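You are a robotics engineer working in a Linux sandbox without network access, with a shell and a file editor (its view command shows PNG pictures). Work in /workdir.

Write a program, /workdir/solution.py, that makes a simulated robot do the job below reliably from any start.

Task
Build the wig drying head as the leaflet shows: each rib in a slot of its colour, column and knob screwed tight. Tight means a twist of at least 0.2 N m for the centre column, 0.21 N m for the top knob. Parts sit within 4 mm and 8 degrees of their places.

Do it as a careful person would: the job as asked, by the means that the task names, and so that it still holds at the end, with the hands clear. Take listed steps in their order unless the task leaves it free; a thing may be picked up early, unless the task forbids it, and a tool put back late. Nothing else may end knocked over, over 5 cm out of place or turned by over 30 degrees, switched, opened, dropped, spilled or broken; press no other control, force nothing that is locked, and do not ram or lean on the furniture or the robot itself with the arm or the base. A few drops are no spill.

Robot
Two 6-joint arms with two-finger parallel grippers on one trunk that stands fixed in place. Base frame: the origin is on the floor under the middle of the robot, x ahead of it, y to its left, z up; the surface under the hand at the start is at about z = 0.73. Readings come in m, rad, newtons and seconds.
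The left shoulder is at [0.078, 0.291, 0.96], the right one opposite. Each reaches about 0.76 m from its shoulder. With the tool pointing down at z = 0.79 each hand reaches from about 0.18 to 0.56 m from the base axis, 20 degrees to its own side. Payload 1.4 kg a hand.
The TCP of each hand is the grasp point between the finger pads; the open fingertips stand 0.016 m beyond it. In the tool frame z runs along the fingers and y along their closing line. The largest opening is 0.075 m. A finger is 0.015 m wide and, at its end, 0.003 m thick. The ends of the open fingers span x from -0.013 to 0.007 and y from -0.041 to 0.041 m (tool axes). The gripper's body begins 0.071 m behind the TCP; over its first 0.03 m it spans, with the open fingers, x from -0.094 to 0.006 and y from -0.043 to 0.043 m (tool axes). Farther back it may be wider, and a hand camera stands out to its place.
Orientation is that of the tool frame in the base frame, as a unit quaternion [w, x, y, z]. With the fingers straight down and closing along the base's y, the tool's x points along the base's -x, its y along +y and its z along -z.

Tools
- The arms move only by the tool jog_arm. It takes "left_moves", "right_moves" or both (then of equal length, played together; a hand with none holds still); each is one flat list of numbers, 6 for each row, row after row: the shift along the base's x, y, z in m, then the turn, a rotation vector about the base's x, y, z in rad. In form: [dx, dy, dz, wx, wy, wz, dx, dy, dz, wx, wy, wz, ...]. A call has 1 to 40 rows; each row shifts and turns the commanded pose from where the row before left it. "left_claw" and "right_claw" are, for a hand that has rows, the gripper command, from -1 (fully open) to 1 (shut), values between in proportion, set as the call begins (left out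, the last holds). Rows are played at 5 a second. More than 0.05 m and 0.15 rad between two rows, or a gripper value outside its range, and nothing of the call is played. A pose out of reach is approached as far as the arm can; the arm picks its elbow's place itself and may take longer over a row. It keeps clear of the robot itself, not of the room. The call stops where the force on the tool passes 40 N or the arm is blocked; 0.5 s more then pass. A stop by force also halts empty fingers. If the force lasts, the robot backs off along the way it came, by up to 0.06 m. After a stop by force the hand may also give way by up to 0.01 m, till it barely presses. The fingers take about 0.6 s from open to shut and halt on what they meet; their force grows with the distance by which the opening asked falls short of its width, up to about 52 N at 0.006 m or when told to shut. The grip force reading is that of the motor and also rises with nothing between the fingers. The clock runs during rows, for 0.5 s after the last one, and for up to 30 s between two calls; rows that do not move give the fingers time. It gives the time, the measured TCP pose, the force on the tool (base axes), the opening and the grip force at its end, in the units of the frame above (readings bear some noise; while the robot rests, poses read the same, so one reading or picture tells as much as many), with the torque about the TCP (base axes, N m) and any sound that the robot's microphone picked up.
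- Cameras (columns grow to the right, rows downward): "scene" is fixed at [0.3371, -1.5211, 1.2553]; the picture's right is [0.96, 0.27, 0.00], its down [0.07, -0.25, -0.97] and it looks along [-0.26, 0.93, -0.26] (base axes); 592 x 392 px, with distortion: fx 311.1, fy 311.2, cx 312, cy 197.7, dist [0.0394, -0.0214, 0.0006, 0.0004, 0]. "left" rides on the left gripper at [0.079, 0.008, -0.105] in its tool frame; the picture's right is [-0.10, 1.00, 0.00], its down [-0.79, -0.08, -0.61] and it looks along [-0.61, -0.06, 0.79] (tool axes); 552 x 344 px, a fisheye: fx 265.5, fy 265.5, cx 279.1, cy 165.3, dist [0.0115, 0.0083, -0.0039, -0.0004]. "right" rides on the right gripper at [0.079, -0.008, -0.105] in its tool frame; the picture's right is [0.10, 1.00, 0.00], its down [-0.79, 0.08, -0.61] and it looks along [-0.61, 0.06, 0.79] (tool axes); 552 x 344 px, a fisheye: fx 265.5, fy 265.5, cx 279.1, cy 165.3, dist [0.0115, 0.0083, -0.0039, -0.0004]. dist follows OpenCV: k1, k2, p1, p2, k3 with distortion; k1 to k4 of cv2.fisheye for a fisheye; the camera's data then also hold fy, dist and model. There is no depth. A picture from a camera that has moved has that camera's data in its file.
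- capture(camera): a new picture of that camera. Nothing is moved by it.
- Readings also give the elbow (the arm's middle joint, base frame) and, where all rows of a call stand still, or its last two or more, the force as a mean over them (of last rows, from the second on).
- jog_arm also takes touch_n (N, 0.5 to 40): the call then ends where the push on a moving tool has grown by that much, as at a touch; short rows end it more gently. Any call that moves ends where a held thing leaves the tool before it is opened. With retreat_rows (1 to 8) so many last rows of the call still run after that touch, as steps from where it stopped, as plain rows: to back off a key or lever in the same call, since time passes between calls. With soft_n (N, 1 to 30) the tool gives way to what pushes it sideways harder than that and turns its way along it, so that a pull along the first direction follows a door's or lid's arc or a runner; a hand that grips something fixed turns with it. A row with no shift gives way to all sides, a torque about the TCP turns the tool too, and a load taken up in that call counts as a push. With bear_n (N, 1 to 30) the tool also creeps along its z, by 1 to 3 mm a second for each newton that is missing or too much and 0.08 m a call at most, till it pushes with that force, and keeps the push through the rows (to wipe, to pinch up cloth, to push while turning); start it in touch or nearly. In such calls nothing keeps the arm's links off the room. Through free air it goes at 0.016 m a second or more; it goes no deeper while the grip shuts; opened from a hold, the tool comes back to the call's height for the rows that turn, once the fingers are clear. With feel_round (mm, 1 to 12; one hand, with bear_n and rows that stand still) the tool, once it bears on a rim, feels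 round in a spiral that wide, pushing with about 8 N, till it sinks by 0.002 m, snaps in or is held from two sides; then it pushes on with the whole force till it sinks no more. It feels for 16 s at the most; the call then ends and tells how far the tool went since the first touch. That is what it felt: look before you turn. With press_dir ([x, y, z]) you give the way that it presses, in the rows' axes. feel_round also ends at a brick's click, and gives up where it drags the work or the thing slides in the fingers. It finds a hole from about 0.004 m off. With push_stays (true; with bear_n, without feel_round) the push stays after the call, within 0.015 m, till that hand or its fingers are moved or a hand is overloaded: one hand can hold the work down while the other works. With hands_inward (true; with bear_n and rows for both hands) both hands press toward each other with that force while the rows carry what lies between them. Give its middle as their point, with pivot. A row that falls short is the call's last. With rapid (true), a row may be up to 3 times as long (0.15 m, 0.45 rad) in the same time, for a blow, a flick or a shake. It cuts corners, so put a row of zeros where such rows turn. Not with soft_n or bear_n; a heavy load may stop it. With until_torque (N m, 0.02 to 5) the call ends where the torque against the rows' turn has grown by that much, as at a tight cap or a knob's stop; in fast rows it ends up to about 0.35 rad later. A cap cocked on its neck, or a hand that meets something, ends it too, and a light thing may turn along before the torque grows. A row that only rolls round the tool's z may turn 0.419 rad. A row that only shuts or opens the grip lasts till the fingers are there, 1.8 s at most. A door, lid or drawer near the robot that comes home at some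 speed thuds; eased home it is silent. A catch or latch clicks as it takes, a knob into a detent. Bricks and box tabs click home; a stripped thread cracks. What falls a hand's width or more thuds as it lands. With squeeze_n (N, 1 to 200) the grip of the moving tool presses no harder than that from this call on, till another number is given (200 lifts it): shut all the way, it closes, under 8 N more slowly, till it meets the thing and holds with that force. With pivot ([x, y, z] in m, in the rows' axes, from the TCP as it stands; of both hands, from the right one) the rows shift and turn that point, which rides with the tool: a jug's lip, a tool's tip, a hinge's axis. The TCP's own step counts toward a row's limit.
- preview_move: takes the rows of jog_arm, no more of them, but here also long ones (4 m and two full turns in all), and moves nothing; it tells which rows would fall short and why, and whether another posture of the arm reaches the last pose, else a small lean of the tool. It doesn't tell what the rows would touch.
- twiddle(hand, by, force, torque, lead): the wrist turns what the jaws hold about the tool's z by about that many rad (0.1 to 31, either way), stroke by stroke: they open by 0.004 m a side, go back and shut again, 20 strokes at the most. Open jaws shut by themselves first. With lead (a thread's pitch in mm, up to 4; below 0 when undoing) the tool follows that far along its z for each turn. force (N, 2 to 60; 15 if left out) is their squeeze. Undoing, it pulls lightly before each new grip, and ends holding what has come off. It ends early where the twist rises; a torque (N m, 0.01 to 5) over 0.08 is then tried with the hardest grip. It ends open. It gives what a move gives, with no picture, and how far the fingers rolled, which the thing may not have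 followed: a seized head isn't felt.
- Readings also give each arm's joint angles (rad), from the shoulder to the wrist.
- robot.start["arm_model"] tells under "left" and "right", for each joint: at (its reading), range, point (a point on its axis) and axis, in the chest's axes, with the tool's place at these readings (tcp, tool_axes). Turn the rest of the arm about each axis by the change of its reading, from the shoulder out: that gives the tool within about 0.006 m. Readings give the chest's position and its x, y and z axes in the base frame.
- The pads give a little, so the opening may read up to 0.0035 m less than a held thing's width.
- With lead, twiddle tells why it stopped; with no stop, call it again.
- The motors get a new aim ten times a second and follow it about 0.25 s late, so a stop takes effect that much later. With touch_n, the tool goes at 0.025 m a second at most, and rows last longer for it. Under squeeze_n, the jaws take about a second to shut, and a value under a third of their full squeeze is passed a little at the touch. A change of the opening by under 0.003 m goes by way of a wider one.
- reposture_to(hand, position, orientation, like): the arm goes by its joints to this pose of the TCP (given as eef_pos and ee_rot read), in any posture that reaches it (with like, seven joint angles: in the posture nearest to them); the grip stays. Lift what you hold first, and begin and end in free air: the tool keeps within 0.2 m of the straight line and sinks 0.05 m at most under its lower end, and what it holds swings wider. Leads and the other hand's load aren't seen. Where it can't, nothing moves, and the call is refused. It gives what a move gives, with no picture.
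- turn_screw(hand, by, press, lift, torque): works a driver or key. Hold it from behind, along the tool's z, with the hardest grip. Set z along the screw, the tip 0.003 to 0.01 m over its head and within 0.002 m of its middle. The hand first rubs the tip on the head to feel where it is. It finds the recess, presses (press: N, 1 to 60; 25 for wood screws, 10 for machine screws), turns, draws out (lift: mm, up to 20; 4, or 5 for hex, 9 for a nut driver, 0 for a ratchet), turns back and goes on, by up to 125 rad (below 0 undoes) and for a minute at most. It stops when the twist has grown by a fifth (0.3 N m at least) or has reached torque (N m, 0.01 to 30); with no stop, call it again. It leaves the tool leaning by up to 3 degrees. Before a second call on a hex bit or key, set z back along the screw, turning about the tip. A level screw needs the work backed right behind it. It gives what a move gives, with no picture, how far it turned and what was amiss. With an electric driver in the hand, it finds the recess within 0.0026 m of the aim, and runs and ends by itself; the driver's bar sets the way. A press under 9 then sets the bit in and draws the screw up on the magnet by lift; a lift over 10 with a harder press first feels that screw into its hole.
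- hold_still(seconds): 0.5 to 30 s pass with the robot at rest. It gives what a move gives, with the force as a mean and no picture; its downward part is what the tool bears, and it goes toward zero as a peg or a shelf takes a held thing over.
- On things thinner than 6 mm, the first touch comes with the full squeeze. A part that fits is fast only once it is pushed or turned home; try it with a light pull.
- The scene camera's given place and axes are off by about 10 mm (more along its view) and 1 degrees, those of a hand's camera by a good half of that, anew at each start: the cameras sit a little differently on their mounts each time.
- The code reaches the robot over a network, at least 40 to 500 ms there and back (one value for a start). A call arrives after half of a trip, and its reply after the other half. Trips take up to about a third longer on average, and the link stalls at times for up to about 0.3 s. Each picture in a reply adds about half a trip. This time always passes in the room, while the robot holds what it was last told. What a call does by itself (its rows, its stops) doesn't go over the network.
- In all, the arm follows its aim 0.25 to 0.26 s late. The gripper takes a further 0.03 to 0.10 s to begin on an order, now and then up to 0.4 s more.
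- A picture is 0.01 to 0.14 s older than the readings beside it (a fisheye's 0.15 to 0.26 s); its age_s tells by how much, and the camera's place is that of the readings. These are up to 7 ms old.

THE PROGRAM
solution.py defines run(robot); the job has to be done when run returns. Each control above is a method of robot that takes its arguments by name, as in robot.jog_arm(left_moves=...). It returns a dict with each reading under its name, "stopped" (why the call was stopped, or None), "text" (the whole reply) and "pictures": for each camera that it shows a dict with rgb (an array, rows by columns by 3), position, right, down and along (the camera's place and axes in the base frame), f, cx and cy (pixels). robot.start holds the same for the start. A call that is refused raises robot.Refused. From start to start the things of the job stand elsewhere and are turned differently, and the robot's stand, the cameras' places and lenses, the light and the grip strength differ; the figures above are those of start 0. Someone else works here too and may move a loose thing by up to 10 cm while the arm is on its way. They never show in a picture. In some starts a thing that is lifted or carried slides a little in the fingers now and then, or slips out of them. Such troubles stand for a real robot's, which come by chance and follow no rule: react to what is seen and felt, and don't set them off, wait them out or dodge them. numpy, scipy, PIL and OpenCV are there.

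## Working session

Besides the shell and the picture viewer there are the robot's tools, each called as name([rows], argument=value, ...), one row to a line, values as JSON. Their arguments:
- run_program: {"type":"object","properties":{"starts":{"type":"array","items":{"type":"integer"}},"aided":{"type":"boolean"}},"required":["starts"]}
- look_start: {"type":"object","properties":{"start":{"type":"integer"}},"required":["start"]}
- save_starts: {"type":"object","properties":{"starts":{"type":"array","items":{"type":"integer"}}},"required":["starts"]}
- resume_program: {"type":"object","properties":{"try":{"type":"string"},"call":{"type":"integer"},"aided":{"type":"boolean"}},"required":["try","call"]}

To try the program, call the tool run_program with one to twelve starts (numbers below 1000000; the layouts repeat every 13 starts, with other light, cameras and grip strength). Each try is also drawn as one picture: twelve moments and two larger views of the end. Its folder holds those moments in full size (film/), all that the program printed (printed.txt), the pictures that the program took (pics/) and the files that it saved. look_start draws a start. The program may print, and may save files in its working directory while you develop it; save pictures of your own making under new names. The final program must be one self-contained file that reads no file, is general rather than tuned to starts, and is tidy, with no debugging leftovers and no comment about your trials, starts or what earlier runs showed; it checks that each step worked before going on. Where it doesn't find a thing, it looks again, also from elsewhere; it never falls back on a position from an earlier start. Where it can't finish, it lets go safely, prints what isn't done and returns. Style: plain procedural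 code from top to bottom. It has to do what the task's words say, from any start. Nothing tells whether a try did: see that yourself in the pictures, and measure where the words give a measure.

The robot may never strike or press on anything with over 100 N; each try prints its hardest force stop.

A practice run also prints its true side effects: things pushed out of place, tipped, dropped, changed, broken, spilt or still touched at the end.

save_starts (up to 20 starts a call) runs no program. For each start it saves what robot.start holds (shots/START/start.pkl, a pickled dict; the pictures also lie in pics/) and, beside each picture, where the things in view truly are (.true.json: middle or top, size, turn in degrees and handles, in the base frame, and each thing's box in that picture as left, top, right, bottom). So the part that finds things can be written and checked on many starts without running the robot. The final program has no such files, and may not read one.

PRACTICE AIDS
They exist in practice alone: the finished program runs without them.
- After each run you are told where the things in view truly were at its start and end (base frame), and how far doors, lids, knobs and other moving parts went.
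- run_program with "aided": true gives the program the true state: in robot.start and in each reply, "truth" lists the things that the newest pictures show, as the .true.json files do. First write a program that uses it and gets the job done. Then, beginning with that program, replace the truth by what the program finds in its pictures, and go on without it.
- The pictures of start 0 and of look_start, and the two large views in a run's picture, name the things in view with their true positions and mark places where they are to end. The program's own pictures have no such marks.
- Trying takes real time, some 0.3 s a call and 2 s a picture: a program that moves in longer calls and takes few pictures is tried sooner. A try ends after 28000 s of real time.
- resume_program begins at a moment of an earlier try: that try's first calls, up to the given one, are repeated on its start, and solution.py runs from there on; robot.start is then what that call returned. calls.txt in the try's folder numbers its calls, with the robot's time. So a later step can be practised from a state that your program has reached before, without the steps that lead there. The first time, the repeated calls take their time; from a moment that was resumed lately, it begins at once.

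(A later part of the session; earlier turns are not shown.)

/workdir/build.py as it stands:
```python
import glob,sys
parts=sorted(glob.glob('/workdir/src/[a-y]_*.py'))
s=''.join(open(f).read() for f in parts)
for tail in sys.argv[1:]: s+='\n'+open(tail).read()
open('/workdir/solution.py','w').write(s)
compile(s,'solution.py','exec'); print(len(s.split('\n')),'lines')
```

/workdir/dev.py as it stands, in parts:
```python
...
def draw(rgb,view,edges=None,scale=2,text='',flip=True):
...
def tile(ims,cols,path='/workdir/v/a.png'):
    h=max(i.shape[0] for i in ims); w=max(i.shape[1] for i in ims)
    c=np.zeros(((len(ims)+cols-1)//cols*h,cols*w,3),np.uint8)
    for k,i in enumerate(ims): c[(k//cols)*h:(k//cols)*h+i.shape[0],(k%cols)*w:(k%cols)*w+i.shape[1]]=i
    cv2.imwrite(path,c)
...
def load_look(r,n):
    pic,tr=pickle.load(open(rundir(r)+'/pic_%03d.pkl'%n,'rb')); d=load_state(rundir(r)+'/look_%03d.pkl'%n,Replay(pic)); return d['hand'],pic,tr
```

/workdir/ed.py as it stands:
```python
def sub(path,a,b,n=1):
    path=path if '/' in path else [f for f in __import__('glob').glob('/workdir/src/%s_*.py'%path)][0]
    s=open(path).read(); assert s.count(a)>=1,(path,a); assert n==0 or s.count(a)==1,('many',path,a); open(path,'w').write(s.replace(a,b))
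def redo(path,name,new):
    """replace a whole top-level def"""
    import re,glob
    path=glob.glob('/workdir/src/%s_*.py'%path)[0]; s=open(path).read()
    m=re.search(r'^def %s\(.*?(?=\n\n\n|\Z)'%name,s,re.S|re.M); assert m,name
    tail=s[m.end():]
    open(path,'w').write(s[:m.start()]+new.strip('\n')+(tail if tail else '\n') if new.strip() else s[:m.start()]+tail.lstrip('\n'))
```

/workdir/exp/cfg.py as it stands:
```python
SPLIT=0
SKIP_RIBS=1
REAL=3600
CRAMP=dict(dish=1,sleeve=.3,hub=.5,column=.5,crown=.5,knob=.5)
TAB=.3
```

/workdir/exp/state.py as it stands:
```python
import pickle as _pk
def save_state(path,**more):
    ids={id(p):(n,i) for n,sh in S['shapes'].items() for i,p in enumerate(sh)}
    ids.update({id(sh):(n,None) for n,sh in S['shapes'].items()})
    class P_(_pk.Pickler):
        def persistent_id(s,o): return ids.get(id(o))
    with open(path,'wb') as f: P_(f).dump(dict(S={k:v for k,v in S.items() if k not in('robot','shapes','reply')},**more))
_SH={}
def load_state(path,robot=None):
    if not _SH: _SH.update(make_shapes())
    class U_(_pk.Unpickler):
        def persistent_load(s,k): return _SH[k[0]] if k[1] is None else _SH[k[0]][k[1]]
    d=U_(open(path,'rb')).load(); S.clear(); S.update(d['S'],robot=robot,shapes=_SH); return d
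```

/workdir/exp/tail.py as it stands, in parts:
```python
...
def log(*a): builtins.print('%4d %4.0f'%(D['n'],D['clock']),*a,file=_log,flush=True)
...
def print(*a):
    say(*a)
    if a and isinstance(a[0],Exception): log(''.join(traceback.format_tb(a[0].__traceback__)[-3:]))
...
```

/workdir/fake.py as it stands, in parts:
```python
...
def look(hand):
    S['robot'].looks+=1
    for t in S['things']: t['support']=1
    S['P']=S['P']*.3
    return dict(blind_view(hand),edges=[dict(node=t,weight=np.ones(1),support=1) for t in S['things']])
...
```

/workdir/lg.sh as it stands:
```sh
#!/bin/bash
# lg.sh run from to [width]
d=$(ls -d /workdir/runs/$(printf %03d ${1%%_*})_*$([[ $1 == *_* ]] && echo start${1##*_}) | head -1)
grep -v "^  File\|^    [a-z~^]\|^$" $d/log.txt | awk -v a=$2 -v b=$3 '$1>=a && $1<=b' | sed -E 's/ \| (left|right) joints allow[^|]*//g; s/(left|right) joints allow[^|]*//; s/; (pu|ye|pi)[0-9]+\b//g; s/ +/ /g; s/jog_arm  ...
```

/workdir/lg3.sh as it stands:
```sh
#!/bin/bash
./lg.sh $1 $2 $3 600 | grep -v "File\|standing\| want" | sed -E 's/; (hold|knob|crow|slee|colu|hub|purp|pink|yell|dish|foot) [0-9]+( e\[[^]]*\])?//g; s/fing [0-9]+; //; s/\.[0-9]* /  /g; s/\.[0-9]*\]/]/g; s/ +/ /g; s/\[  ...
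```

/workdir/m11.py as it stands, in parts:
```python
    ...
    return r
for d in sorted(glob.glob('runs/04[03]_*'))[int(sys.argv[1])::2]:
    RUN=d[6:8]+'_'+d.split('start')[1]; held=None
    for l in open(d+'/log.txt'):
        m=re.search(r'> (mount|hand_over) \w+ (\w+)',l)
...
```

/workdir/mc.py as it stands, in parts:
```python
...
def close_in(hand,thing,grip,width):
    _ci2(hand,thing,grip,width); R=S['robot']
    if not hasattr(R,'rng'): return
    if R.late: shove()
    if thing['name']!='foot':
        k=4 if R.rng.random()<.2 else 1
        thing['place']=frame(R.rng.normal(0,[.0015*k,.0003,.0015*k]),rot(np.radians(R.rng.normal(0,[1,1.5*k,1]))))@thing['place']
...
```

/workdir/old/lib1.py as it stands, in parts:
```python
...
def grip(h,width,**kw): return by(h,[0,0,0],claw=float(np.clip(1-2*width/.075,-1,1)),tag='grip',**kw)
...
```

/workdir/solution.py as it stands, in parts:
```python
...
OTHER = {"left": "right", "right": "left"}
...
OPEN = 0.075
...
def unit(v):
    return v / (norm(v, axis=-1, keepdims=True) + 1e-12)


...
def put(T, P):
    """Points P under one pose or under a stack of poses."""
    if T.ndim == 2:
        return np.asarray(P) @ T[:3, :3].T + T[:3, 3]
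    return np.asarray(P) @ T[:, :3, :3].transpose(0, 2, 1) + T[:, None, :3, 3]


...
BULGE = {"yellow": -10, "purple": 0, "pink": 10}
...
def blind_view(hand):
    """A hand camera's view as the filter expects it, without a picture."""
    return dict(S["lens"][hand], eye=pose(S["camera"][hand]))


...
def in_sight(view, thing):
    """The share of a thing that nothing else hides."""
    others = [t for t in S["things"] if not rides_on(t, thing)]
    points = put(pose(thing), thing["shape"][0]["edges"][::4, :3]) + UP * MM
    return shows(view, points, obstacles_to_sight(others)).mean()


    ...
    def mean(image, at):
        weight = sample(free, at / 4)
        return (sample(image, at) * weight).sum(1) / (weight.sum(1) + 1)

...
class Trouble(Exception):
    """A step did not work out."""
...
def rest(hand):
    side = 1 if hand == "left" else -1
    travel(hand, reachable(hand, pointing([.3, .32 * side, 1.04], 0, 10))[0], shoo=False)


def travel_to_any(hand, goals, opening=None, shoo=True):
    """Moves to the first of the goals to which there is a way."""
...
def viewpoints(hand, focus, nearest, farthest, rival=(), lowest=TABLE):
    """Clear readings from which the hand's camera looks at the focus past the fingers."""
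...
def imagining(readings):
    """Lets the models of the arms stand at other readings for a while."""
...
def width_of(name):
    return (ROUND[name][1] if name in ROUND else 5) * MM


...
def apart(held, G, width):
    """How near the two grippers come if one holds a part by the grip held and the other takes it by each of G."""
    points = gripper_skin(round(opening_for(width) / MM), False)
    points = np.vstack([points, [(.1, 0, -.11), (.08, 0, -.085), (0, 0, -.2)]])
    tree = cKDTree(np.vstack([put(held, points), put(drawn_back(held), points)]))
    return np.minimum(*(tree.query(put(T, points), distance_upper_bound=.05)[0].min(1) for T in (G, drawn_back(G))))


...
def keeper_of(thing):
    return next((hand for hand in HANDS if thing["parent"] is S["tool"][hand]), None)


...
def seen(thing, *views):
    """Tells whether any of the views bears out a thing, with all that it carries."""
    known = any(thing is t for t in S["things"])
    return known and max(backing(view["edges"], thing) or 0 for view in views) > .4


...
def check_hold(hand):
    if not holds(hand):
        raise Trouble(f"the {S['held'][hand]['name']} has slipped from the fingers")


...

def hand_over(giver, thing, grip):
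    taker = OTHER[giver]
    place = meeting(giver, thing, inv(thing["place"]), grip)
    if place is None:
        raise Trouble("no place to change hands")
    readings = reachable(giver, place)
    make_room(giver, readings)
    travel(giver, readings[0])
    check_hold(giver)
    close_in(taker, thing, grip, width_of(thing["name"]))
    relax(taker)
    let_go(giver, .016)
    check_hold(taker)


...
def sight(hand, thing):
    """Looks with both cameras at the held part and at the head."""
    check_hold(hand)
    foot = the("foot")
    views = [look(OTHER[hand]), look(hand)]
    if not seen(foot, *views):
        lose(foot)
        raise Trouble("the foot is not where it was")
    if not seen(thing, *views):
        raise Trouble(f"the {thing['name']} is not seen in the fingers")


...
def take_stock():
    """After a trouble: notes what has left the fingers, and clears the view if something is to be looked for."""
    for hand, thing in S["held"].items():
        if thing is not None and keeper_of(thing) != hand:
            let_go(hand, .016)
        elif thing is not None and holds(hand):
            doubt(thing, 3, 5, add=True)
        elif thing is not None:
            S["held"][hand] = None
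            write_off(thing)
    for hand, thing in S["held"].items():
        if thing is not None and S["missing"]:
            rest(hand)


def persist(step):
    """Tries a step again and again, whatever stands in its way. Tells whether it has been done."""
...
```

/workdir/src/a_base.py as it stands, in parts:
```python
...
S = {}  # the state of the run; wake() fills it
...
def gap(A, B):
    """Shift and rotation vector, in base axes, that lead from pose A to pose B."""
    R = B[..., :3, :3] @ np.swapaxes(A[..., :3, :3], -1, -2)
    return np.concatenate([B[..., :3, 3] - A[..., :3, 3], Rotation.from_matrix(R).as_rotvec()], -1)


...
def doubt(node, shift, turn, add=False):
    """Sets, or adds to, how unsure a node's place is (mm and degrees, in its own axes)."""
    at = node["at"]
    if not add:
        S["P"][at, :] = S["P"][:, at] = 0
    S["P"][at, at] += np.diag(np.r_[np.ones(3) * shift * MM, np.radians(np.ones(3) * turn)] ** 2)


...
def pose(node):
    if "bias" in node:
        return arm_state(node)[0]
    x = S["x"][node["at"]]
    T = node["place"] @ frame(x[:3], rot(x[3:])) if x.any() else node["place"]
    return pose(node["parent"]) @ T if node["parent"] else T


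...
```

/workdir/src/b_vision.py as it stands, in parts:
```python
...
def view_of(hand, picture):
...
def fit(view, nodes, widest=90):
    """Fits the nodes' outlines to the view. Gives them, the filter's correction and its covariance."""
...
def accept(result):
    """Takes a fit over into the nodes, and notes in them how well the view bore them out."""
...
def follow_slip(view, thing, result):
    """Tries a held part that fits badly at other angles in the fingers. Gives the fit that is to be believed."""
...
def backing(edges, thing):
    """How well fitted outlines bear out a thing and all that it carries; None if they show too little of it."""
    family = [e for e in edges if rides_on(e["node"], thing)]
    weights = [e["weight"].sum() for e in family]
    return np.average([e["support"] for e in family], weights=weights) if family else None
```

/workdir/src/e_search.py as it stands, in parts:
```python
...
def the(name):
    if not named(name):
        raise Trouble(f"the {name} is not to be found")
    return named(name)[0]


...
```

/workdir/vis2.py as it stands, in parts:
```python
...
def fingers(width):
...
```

```bash
cd /workdir && cp -r src old/src_pre044 && python3 - <<'E'
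from ed import *
redo('b','believe','''
def misfits(result):
    return [e["node"] for e in result["edges"] if e["support"] < .55 and e["weight"].sum() > 25 and "shape" in e["node"]]


def believe(view):
    """Corrects the filter by a view; where things fit badly, tries again with more doubt about them."""
    tool = S["tool"][view["hand"]]
    for thing in S["things"]:
        thing["support"] = None
    result = fit(view, [tool] + S["things"])
    for shift, turn, lead in ((3, .6, .8), (10, 2.5, 1.5)):
        if misfits(result):
            sure = S["P"].copy()
            doubt(tool, shift, turn, add=True)
            for thing in misfits(result):
                doubt(thing, *thing["play"], add=True)
            again = fit(view, [tool] + S["things"])
            if again["worth"] > result["worth"] + lead:
                result = again
            else:
                S["P"] = sure
    for thing in misfits(result):
        if thing["parent"].get("name") == "fingers" and (backing(result["edges"], thing) or 1) < .5:
            result = follow_slip(view, thing, result)
    for edge in result["edges"]:
        edge["node"]["support"] = edge["support"]
    unseen = [e for e in result["edges"] if e["support"] <= .3]
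    if unseen:
        result = fit(view, [e["node"] for e in result["edges"] if e["support"] > .3])
    accept(result)
    return result["edges"] + unseen
''')
E
cat > m13.py <<'E'
exec(open('/workdir/dev.py').read())
ims=[]
for n in (732,744,753):
    hand,pic,TR=load_look('43_162',n); v=view_of(hand,pic); a=draw(pic['rgb'],v,None,1,'%d before'%n)
    T0=pose(S['tool'][hand]); c0=pose(the('crown'))
    e=believe(v); ims+=[a,draw(pic['rgb'],v,e,1,'after')]
    print(n,hand,gap(T0,pose(S['tool'][hand]))*[1e3,1e3,1e3,57,57,57],gap(c0,pose(the('crown')))[:2]*1e3,S['arm'][hand]['q'],[ (u['centre'][:2]-pose(the('crown'))[:2,3])*1e3 for u in TR if u['name']=='crown ring'])
tile(ims,2)
E
python3 m13.py; ./lg3.sh 43_162 715 760 200
```

```text
732 right [ 7.02  4.21 15.64  0.36 -2.32  0.23] [-1.32 -0.65] [0.07 1.29 0.83 0.43 2.   0.44] [array([-33.03, -37.5 ])]
744 right [ 2.02 -3.4  14.27 -0.01 -2.08 -0.42] [-3.89 -2.12] [-0.15  1.28  0.83  0.45  1.08 -0.46] [array([-30.03, -36.3 ])]
753 right [ 0.19 -0.16 -2.78 -0.49  0.01 -0.06] [0.33 0.13] [-0.05  1.07  1.26  0.21  1.53 -0.02] [array([ 12.91, -10.92])]
 715 1092 look r fing 95
 716 1093 r 2 [689 -327 729 ] F [-4 0 2 ] op 74 
 717 1094 r 1 [682 -330 721] F [-3 1 3] op 74 
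 718 1095 r 1 [684 -326 721] F [-3 0 1] op 74 
 719 1096 r 1 [685 -325 721] F [-3 -0 1] op 64 
 720 1097 r 1 [685 -326 721] F [-6 -0 1] op 64 
 721 1098 r 3 [681 -325 735] F [8 -1 -2] op 64 
 721 1098 > mount right crown
 721 1098 FORCED cramp crown
 721 1098 > take_stock
 721 1098 > ease
 721 1098 > put_down right
 723 1101 r 2 [684 -324 769] F [-1 -0 -2] op 64 
 724 1103 r 8 [684 -326 722] F [-7 1 1] op 64 
 725 1104 r 1 [684 -324 722] F [0 -0 -0] op 64 
 726 1105 r 1 [684 -325 722] F [-2 0 1 ] op 75 
 727 1106 r 3 [654 -324 737] F [4 -0 -2] op 75 
 727 1106 > install crown
 727 1106 > pick right crown
 729 1109 r 8 [654 -310 758] F [-4 -1 2] op 75 
 730 1109 look r fing 94
 731 1110 r 2 [671 -312 738] F [-4 0 0] op 75 
 732 1110 > lose crown
 732 1110 look r fing 96 | missing crown
 733 1112 r 3 [645 -295 762] F [4 0 -3 ] op 75 
 733 1112 > lose crown
 733 1112 the crown is not where it was
 733 1112 > take_stock
 733 1112 > look_at right
 735 1114 r 6 [510 -271 927] F [3 0 -0] op 75 
 736 1114 look r fing 99
 736 1114 > look_at right
 738 1116 r 4 [511 -393 972] F [-5 1 -2] op 75 
 739 1116 look r fing 100
 739 1116 > install crown
 739 1116 > pick right crown
 741 1120 r 7 [655 -338 767] F [2 -1 0] op 75 
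 742 1120 look r fing 97
 743 1121 r 3 [670 -330 748 ] F [-4 0 1] op 75 
 744 1121 look r fing 97
 745 1123 r 2 [677 -328 727] F [3 -0 0 ] op 75 
 746 1124 r 1 [675 -328 726] F [0 0 3] op 75 
 747 1124 r 1 [677 -328 726] F [-6 0 3] op 75 
 748 1126 r 1 [674 -323 726] F [-3 -0 3] op 0 
 749 1127 r 1 [678 -333 727 ] F [-1 -1 4] op 74 
 750 1128 r 4 [644 -346 741 ] F [2 0 -2] op 74 
 750 1128 the fingers did not close on the crown
 750 1128 > take_stock
 750 1128 > install crown
 750 1128 > pick right crown
 752 1131 r 5 [627 -324 735] F [5 -0 -1] op 74 
 753 1131 > lose crown
 753 1131 look r fing 96
 754 1133 r 2 [605 -322 745] F [7 -0 -2] op 74 
 754 1133 > lose crown
 754 1133 the crown is not where it was
 754 1133 > take_stock
 754 1133 > look_at right
 756 1135 r 6 [513 -365 919] F [2 -0 0 ] op 74 
 757 1135 look r fing 99
 757 1135 > look_at right
 759 1137 r 5 [525 -238 942] F [-5 -1 -2] op 74 
 760 1137 look r fing 97
 760 1137 > install crown
 760 1137 no way to take the crown to its place
 760 1137 > take_stock
 760 1137 > ease
 760 1137 > install crown
 760 1137 no way to take the crown to its place
 760 1137 > take_stock
 760 1137 > ease
 760 1137 > install crown
 760 1137 no way to take the crown to its place
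 760 1137 > take_stock
 760 1137 > ease
 760 1137 > install crown
 760 1137 no way to take the crown to its place
 760 1137 > take_stock
 760 1137 > ease
 760 1137 > install crown
 760 1137 no way to take the crown to its place
 760 1137 > take_stock
 760 1137 > ease
 760 1137 > install crown
 760 1137 no way to take the crown to its place
 760 1137 > take_stock
 760 1137 > ease
 760 1137 Traceback (most recent call last):
 760 1137 Traceback (most recent call last):
```

View /workdir/v/a.png

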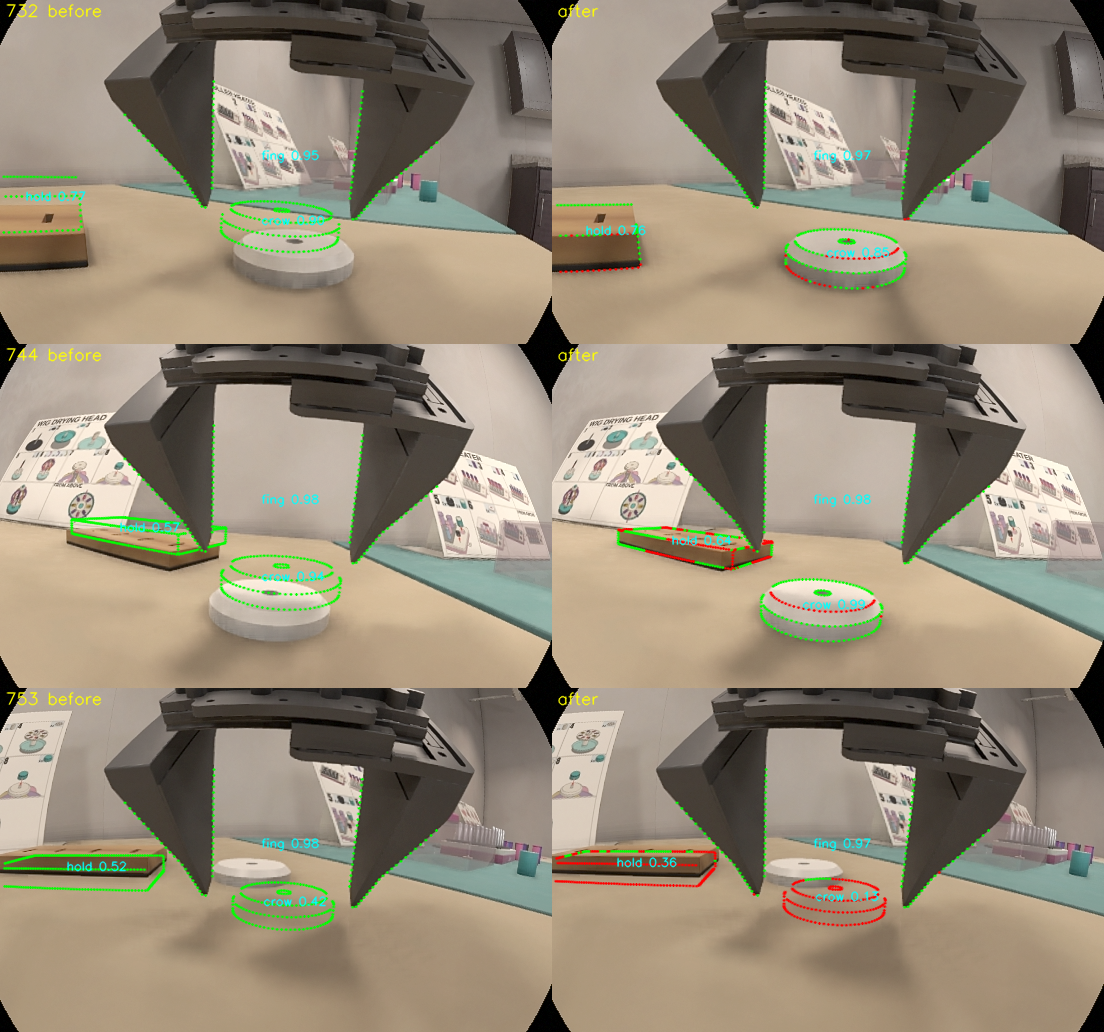

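```bash
cd /workdir && nproc && cat > m14.py <<'E'
exec(open('/workdir/dev.py').read())
import re
src=open('src/b_vision.py').read()
m=re.search(r'^def believe\(.*?(?=\n\n\n)',src,re.S|re.M).group(0)
exec(m.replace("                result = again\n","                TAKEN.append((shift,again['worth']-result['worth'])); result = again\n"))
n=0;t0=time.time()
for d in sorted(glob.glob('runs/04[03]_*'))[int(sys.argv[1])::2]:
    RUN=d[6:8]+'_'+d.split('start')[1]
    for l in open(d+'/log.txt'):
        if ' look ' in l and '>' not in l:
            N=int(l.split()[0])
            if (N*7+len(d))%4: continue
            try: hand,pic,TR=load_look(RUN,N)
            except FileNotFoundError: continue
            TAKEN=[]; T0=pose(S['tool'][hand]); v=view_of(hand,pic); e=believe(v); n+=1
            if any(s==10 for s,_ in TAKEN):
                print(RUN,N,hand,np.array(TAKEN).ravel(),gap(T0,pose(S['tool'][hand]))*[1e3,1e3,1e3,57,57,57],' '.join('%s %.0f'%(x['node']['name'][:4],100*x['support']) for x in e),flush=True)
        if time.time()-t0>400: break
print(n,'looks',time.time()-t0)
E
(python3 m14.py 0 > /tmp/a0 2>&1 & python3 m14.py 1 > /tmp/a1 2>&1; wait); cat /tmp/a0 /tmp/a1 | cut -c1-230
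```

```text
2
40_140 545 left [ 3.    0.91 10.   25.84] [-2.55  1.18  3.66  0.71  0.12  0.13] fing 80 dish 49 hub 61 hold 87 pink 84 purp 93 purp 80 hold 99 colu 67 purp 58 yell 80 purp 38 pink 53
40_146 193 left [10.    1.78] [-1.69 -3.51  0.45 -0.08 -0.76  0.34] fing 83 dish 69 hold 85 purp 97 yell 59 pink 54 purp 88 colu 99 hold 95 yell 79 purp 98 purp 99 pink 87 hub 82
456 looks 133.02757287025452
40_145 573 left [10.    9.86] [ 0.49 -3.37  1.73 -0.24  0.2   0.03] fing 73 purp 94 hold 91 yell 84 purp 84 dish 27 pink 8 yell 15 hub 1 colu 2 purp 12 pink 28
40_147 737 left [10.   2.3] [-1.12 -0.37 -0.99 -0.24 -0.66  0.31] fing 94 hold 94 hub 31 hold 93 dish 3 purp 5 yell 10 pink 13 purp 30 slee 6 knob 6 colu 16 crow 14 purp 5 yell 4 purp 21 pink 1
40_147 749 left [10.    3.42] [ 0.15 -0.13  2.64 -0.53 -0.99 -0.3 ] fing 80 dish 87 hold 91 purp 58 purp 50 hub 0 yell 12 pink 24
40_151 257 left [ 3.    3.37 10.    2.83] [ 0.2  -0.38  0.19  1.29 -0.55  0.1 ] fing 58 dish 41 hold 85 knob 99 hub 95 colu 82 pink 51
40_151 949 left [ 3.    7.22 10.    6.73] [ 1.47  2.22  1.82 -0.21 -0.55 -0.03] fing 85 hold 100 knob 72 hold 95 purp 94 purp 96 pink 95 dish 24 yell 6 pink 14 hub 11 colu 9 crow 25 yell 28
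469 looks 151.05972456932068
```

```bash
cd /workdir && cat > m13.py <<'E'
exec(open('/workdir/dev.py').read())
ims=[]
for r,n in (('40_140',545),('40_145',573),('40_147',737),('40_151',949)):
    hand,pic,TR=load_look(r,n); v=view_of(hand,pic); a=draw(pic['rgb'],v,None,1,'%s %d before'%(r,n))
    e=believe(v); ims+=[a,draw(pic['rgb'],v,e,1,'after')]
tile(ims,2)
E
python3 m13.py; ./lg3.sh 40_140 541 547 200;  ./lg3.sh 40_145 570 576 200; ./lg3.sh 40_147 735 739 200; ./lg3.sh 40_151 947 951 200
```

```text
 541 1104 l 8 [369 209 963] F [-4 -0 -1] op 75 
 542 1104 look l fing 87 | missing foot
 542 1104 > look_at left
 544 1110 l 4 [266 158 945] F [3 1 1] op 75 
 545 1110 look l fing 80 | missing foot
 545 1110 > look_at left
 547 1117 l 12 [387 82 978] F [-1 1 -0] op 75 
 570 1079 look r fing 99 | missing foot
 570 1079 > look_at left
 572 1084 l 8 [247 108 992] F [2 -0 1] op 74 
 573 1084 look l fing 73 | missing foot
 573 1084 > look_at right
 575 1090 r 6 [265 -196 940] F [-0 1 0] op 74 
 576 1090 look r fing 91
 576 1090 > look_at left
 736 1461 l 9 [385 432 952] F [-2 -3 -2] op 74 
 737 1461 look l fing 93 | missing foot
 737 1461 > look_at left
 739 1468 l 8 [540 222 947] F [-5 0 -1] op 74 
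 948 2126 l 13 [244 152 1007 ] F [-0 -0 0] op 74 
 949 2126 look l fing 84 | missing foot
 949 2126 > look_at left
 951 2132 l 9 [466 97 952] F [-4 3 -1 ] op 74 
```

View /workdir/v/a.png

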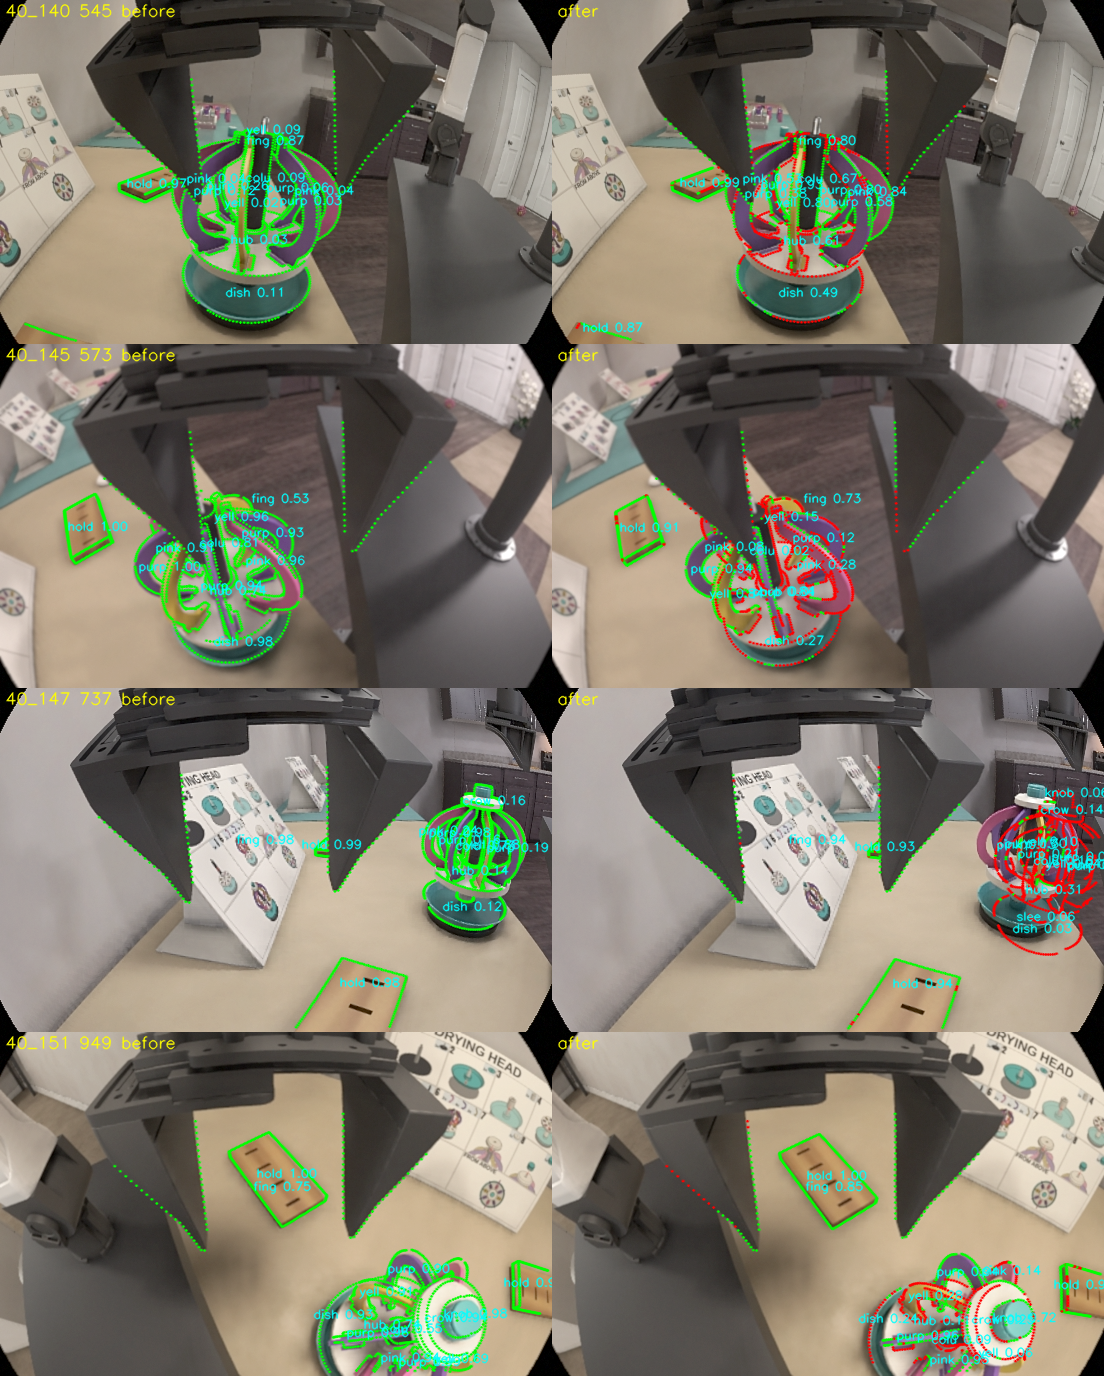

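```bash
cd /workdir && (python3 m11.py 0 > /tmp/a0 2>&1 & python3 m11.py 1 > /tmp/a1 2>&1; wait); cat /tmp/a0 /tmp/a1 | cut -c1-170
```

```text
40_146 87 sleeve other w 44 0.41 -> 0.41
40_146 461 purple own w 50 0.46 -> 0.79 TAKEN [ 2.11 -2.6  -1.79 -0.56  0.16 -0.34] tilt 1 -> 1 [0, 0, 0, 0]
43_160 366 yellow other w 42 0.45 -> 0.45
43_162 339 pink other w 43 0.33 -> 0.75 TAKEN [-28.96 -27.33  19.31 -15.51   9.62 -17.04] tilt 46 -> 61 [55]
43_162 360 pink other w 83 0.15 -> 0.98 TAKEN [ 30.45  13.74  -2.3    7.81 -20.37  -1.91] tilt 3 -> 22 [23]
43_162 365 pink other w 100 0.25 -> 0.97 TAKEN [ 29.2   12.35  -0.36   8.44 -20.53  -2.34] tilt 10 -> 29 [29]
43_162 373 pink other w 90 0.20 -> 0.97 TAKEN [ 30.73  14.72   6.84  10.19 -28.56   2.52] tilt 5 -> 35 [35]
43_162 378 pink other w 78 0.16 -> 0.76 TAKEN [ 39.78  13.04  20.6   12.06 -39.29  -1.84] tilt 2 -> 42 [44]
43_162 380 pink other w 80 0.16 -> 0.80 TAKEN [ 39.6   13.78  20.75  12.64 -39.24  -2.94] tilt 2 -> 42 [44]
43_162 382 pink other w 77 0.19 -> 0.19
43_162 384 pink other w 73 0.17 -> 0.17
43_162 390 pink other w 89 0.30 -> 0.30
43_162 391 pink own w 31 0.34 -> 0.34
43_165 493 purple own w 30 0.38 -> 0.38
40_141 103 sleeve other w 38 0.40 -> 0.40
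40_141 106 sleeve other w 38 0.47 -> 0.47
40_145 650 crown own w 112 0.43 -> 0.43
40_147 85 sleeve other w 44 0.47 -> 0.47
40_149 87 sleeve other w 37 0.48 -> 0.48
40_151 303 purple other w 31 0.31 -> 0.71 TAKEN [ 9.38 -5.14  2.45 -3.45 -5.84  1.  ] tilt 1 -> 6 [4]
40_151 305 purple other w 31 0.33 -> 0.73 TAKEN [10.01 -4.39  3.76 -4.49 -6.67 -0.24] tilt 2 -> 7 [6]
40_151 308 purple other w 36 0.38 -> 0.76 TAKEN [10.7  -5.4   5.33 -6.19 -8.01 -2.23] tilt 2 -> 8 [7]
43_167 113 sleeve other w 45 0.44 -> 0.44
```

```bash
cd /workdir && python3 - <<'E'
from ed import *
sub('f','''def hand_over(giver, thing, grip):''','''def examine(rib):
    """Looks with the free hand at the flat side of a held rib, where it shows if it has turned in the fingers."""
    observer, T = OTHER[keeper_of(rib)], pose(rib)
    points = put(T, rib["shape"][0]["edges"][::4, :3])

    def worth(q):
        with imagining({observer: q}):
            view = blind_view(observer)
            share = in_sight(view, rib) * abs(unit(view["eye"][:3, 3] - points.mean(0)) @ T[:3, 1])
        return share - .1 * np.abs(q - S["arm"][observer]["q"]).max()

    with suppress(Trouble):
        goals = sorted(viewpoints(observer, points.mean(0), .22, .34), key=worth, reverse=True)
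        travel_to_any(observer, goals, OPEN, shoo=False)
        look(observer)


def hand_over(giver, thing, grip):''')
sub('f','''    check_hold(giver)
    close_in(taker''','''    check_hold(giver)
    if thing["name"] in BULGE:
        examine(thing)
    close_in(taker''')
sub('f','''    if not seen(thing, *views):
        raise Trouble(f"the {thing['name']} is not seen in the fingers")''','''    belied = any(e["node"] is thing and e["support"] < .3 and e["weight"].sum() > 50 for e in views[0]["edges"])
    if belied or not seen(thing, *views):
        raise Trouble(f"the {thing['name']} is not seen in the fingers")''')
sub('g','''        if thing is not None and S["missing"]:
            rest(hand)
''','''        if thing is not None and S["missing"]:
            rest(hand)
        elif thing is not None and thing["name"] in BULGE:
            examine(thing)
''')
sub('g','''    """After a trouble: notes what has left the fingers, and clears the view if something is to be looked for."""''','''    """After a trouble: sees what the fingers still hold and how, and clears the view if a thing is to be sought."""''')
E
python3 build.py; awk 'length>120' solution.py; python3 -m pyflakes solution.py 2>&1 | head; time python3 fake.py 1 | grep -v "^   [twp]" | tail -5; sed -n 1,60p mc.py
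```

```text
2294 lines
    return [e["node"] for e in result["edges"] if e["support"] < .55 and e["weight"].sum() > 25 and "shape" in e["node"]]
python3.13: No module named pyflakes
   stroke left [  72 -144] 0
the knob is tight: 0.42 N m
1 screw knob cpu 1.2 sim 115
1 last check cpu 1.1 sim 8
total 1 cpu 56 sim 849 calls 358 looks 144
"""Monte-Carlo planner test with noise. usage: mc.py seed0 seed1"""
src=open('/workdir/fake.py').read(); exec(src[:src.index("if __name__=='__main__'")])
import builtins
def lay(k,items,holders):
    s=pickle.load(open(f'shots/{k}/start.pkl','rb')); R=Fake(s); wake(R)
    for n,(x,y,yaw) in items.items():
        t=new_thing(n,S['table'],level(x,y,0,yaw),[1,1,0],[0,0,1]); t.update(proof=[0,0],known=True); S['things'].append(t)
    for ribs in holders:
        ribs=[(n,level(x,y,.7355,yaw)@level((-BULGE[n]/2-1.45)*MM)) for n,x,y,yaw in ribs]
        H=level(*np.mean([T[:2,3] for _,T in ribs],0),TABLE,yaw_of(ribs[0][1]))@level(.004)
        h=new_thing('holder',S['table'],inv(pose(S['table']))@H,[1,1,0],[0,0,1]); h.update(proof=[0,0],read=True,known=True); S['things'].append(h)
        S['things']+=[new_thing(n,h,inv(H)@T,.4,1) for n,T in ribs]
    return R
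def s2012():
    return lay(1,dict(foot=(.453,.036,-83),dish=(.252,.173,0),sleeve=(.25,.314,0),hub=(.481,-.171,-55),crown=(.67,-.338,0),column=(.511,-.334,0),knob=(.248,.416,0)),
      [[('yellow',.401,.302,30),('purple',.36,.383,30),('pink',.387,.346,30),('purple',.428,.266,30)],[('yellow',.664,-.126,2),('purple',.668,-.081,2),('pink',.676,-.216,2),('purple',.67,-.171,2)]])
def s2009():
    return lay(1,dict(foot=(.47,.065,-55),dish=(.254,.158,0),sleeve=(.235,.344,0),hub=(.48,-.16,-55),crown=(.637,-.344,0),column=(.549,-.32,0),knob=(.297,.431,0)),
      [[('yellow',.412,.28,64),('purple',.333,.324,64),('pink',.376,.309,64),('purple',.454,.264,64)],[('yellow',.669,-.119,34),('purple',.648,-.079,34),('pink',.728,-.188,34),('purple',.699,-.153,34)]])
RAD=dict(foot=.072,dish=.08,sleeve=.016,hub=.071,crown=.034,column=.013,knob=.015)
def cloud(n,x,y,yaw):
    if n in RAD: a=np.arange(40)*np.pi/20; P=np.vstack([np.c_[np.cos(a),np.sin(a),0*a]*RAD[n]*s for s in (1,.75,.5,.25)])
    else: P=np.array([(u,v,0) for u in np.linspace(-.045,.045,10) for v in np.linspace(-.09,.09,19)])
    return put(level(x,y,0,yaw),P)
def on_table(P):   # front edge of the table as seen in the runs
    return (P[:,0]>.16).all() and ((P[:,:2]-[.254,.158])@[.82,.57]>-.125).all()
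def draw_layout(rng):
    B=dict(foot=([.45,.03,-95],[.485,.07,-15]),dish=([.25,.158,0],[.256,.175,0]),hub=([.47,-.172,-90],[.5,-.14,-20]),L=([.34,.27,2],[.41,.38,70]),R=([.65,-.15,0],[.745,-.105,65]),
      sleeve=([.18,.25,0],[.28,.345,0]),crown=([.6,-.345,0],[.73,-.27,0]),column=([.5,-.345,0],[.55,-.27,0]),knob=([.175,.325,0],[.3,.47,0]))
    def free(it,n,g): return all(cKDTree(cloud(m,*it[m])).query(cloud(n,*it[n]))[0].min()>g for m in it if m!=n)
    it={}
    for n,b in B.items():
        while True:
            it[n]=rng.uniform(*b)
            if free(it,n,.03): break
    n=rng.choice(os.environ.get('MOVE','foot foot foot dish sleeve hub crown column knob').split()); old=it[n]
    while True:
        a=rng.uniform(0,7); it[n]=old+np.r_[np.cos(a),np.sin(a),0]*rng.uniform(.04,.1)
        if free(it,n,.02) and on_table(cloud(n,*it[n])): break
    new=it[n]; it[n]=old
    return it,n,new
def mc(seed,verbose=False):
    global print
    rng=np.random.default_rng(seed); it,moved,new=draw_layout(rng); log=[]
    print=builtins.print if verbose else (lambda *a,**k: log.append(str(a[0])[:40]) if isinstance(a[0],Exception) else None)
    def ribs(x,y,yaw,names): return [(n,*put(level(x,y,0,yaw),[(-4+BULGE[n]/2+1.45)*MM,v*MM,0])[:2],yaw) for n,v in zip(names,(-67.5,-22.5,22.5,67.5))]
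    R=lay(seed%13,{n:v for n,v in it.items() if n in RAD},[ribs(*it['L'],['purple','yellow','pink','purple']),ribs(*it['R'],['pink','purple','yellow','purple'])])
    for h in HANDS:
        a=S['arm'][h]; a['bias']=rng.multivariate_normal(np.zeros(6),S['P'][a['at'],a['at']])
    R.rng=rng; R.moved=(the(moved) if moved in RAD else named('holder')[moved=='R'],new); R.late=moved=='foot' and rng.random()<.7
    if not R.late: shove()
    t0=time.time(); steps=list(STEPS)
    for t in S['things']:
        if t['name'] in ('pink','crown') and pose(t)[1,3]<.1 and pick_cost('right',t,*grips(t['name'])[:2]).min()==np.inf: return
    while steps and (steps[0].endswith('check') or persist(steps[0])): steps.pop(0)
    builtins.print(seed,'FAIL '+steps[0] if steps else 'ok',moved,new[:2].round(3).tolist(),'cpu %.0f'%(time.time()-t0),log[:6],flush=True)
def shove():
    t,new=S['robot'].moved; t['place']=level(new[0],new[1],0,yaw_of(t['place'])); S['robot'].late=False
_ci2=close_in
def close_in(hand,thing,grip,width):
real	0m57.037s
user	0m55.749s
sys	0m0.261s
```

```bash
cd /workdir && python3 - <<'E'
from ed import *
sub('b','''    return [e["node"] for e in result["edges"] if e["support"] < .55 and e["weight"].sum() > 25 and "shape" in e["node"]]''','''    things = [edge for edge in result["edges"] if "shape" in edge["node"]]
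    return [edge["node"] for edge in things if edge["support"] < .55 and edge["weight"].sum() > 25]''')
sub('f','''        examine(thing)
    close_in(taker''','''        examine(thing)
    if apart(inv(thing["place"]), grip[None], width_of(thing["name"]))[0] < .015:
        raise Trouble(f"the {thing['name']} has turned in the fingers")
    close_in(taker''')
E
python3 build.py; awk 'length>120' solution.py; (timeout 400 python3 mc.py 300 316 2 > /tmp/a0 2>&1 & timeout 400 python3 mc.py 301 316 2 > /tmp/a1 2>&1; wait); cat /tmp/a0 /tmp/a1 | cut -c1-230
```

```text
2297 lines
300 ok hub [0.52, -0.13] cpu 41 []
304 ok knob [0.241, 0.428] cpu 40 []
306 ok dish [0.282, 0.091] cpu 39 []
308 ok crown [0.596, -0.278] cpu 41 []
310 ok hub [0.538, -0.161] cpu 40 []
312 ok knob [0.207, 0.508] cpu 39 []
314 ok foot [0.494, 0.016] cpu 41 []
303 ok hub [0.548, -0.181] cpu 46 []
305 ok crown [0.695, -0.381] cpu 39 []
307 ok hub [0.484, -0.201] cpu 41 []
309 ok knob [0.309, 0.511] cpu 43 ['the yellow cannot be mounted as it is he', 'the yellow has to change hands once more']
311 ok knob [0.293, 0.46] cpu 42 ['the purple cannot be mounted as it is he', 'the purple has to change hands once more', 'the purple cannot be mounted as it is he', 'the purple has to change hands once more']
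```

```bash
cd /workdir && python3 build.py && rm -rf old/src_044 && cp -r src old/src_044 && cp solution.py old/solution_044.py && grep -c "pickle\|open(" solution.py; tail -5 solution.py; df -h /workdir | tail -1
```

```text
2297 lines
0
                    put_down(hand)
    for hand in HANDS:
        with suppress(Trouble):
            rest(hand)
    print("not done: " + ", ".join(steps) if steps else "the head is built")
/dev/vda        252G   13G   69G  16% /
```

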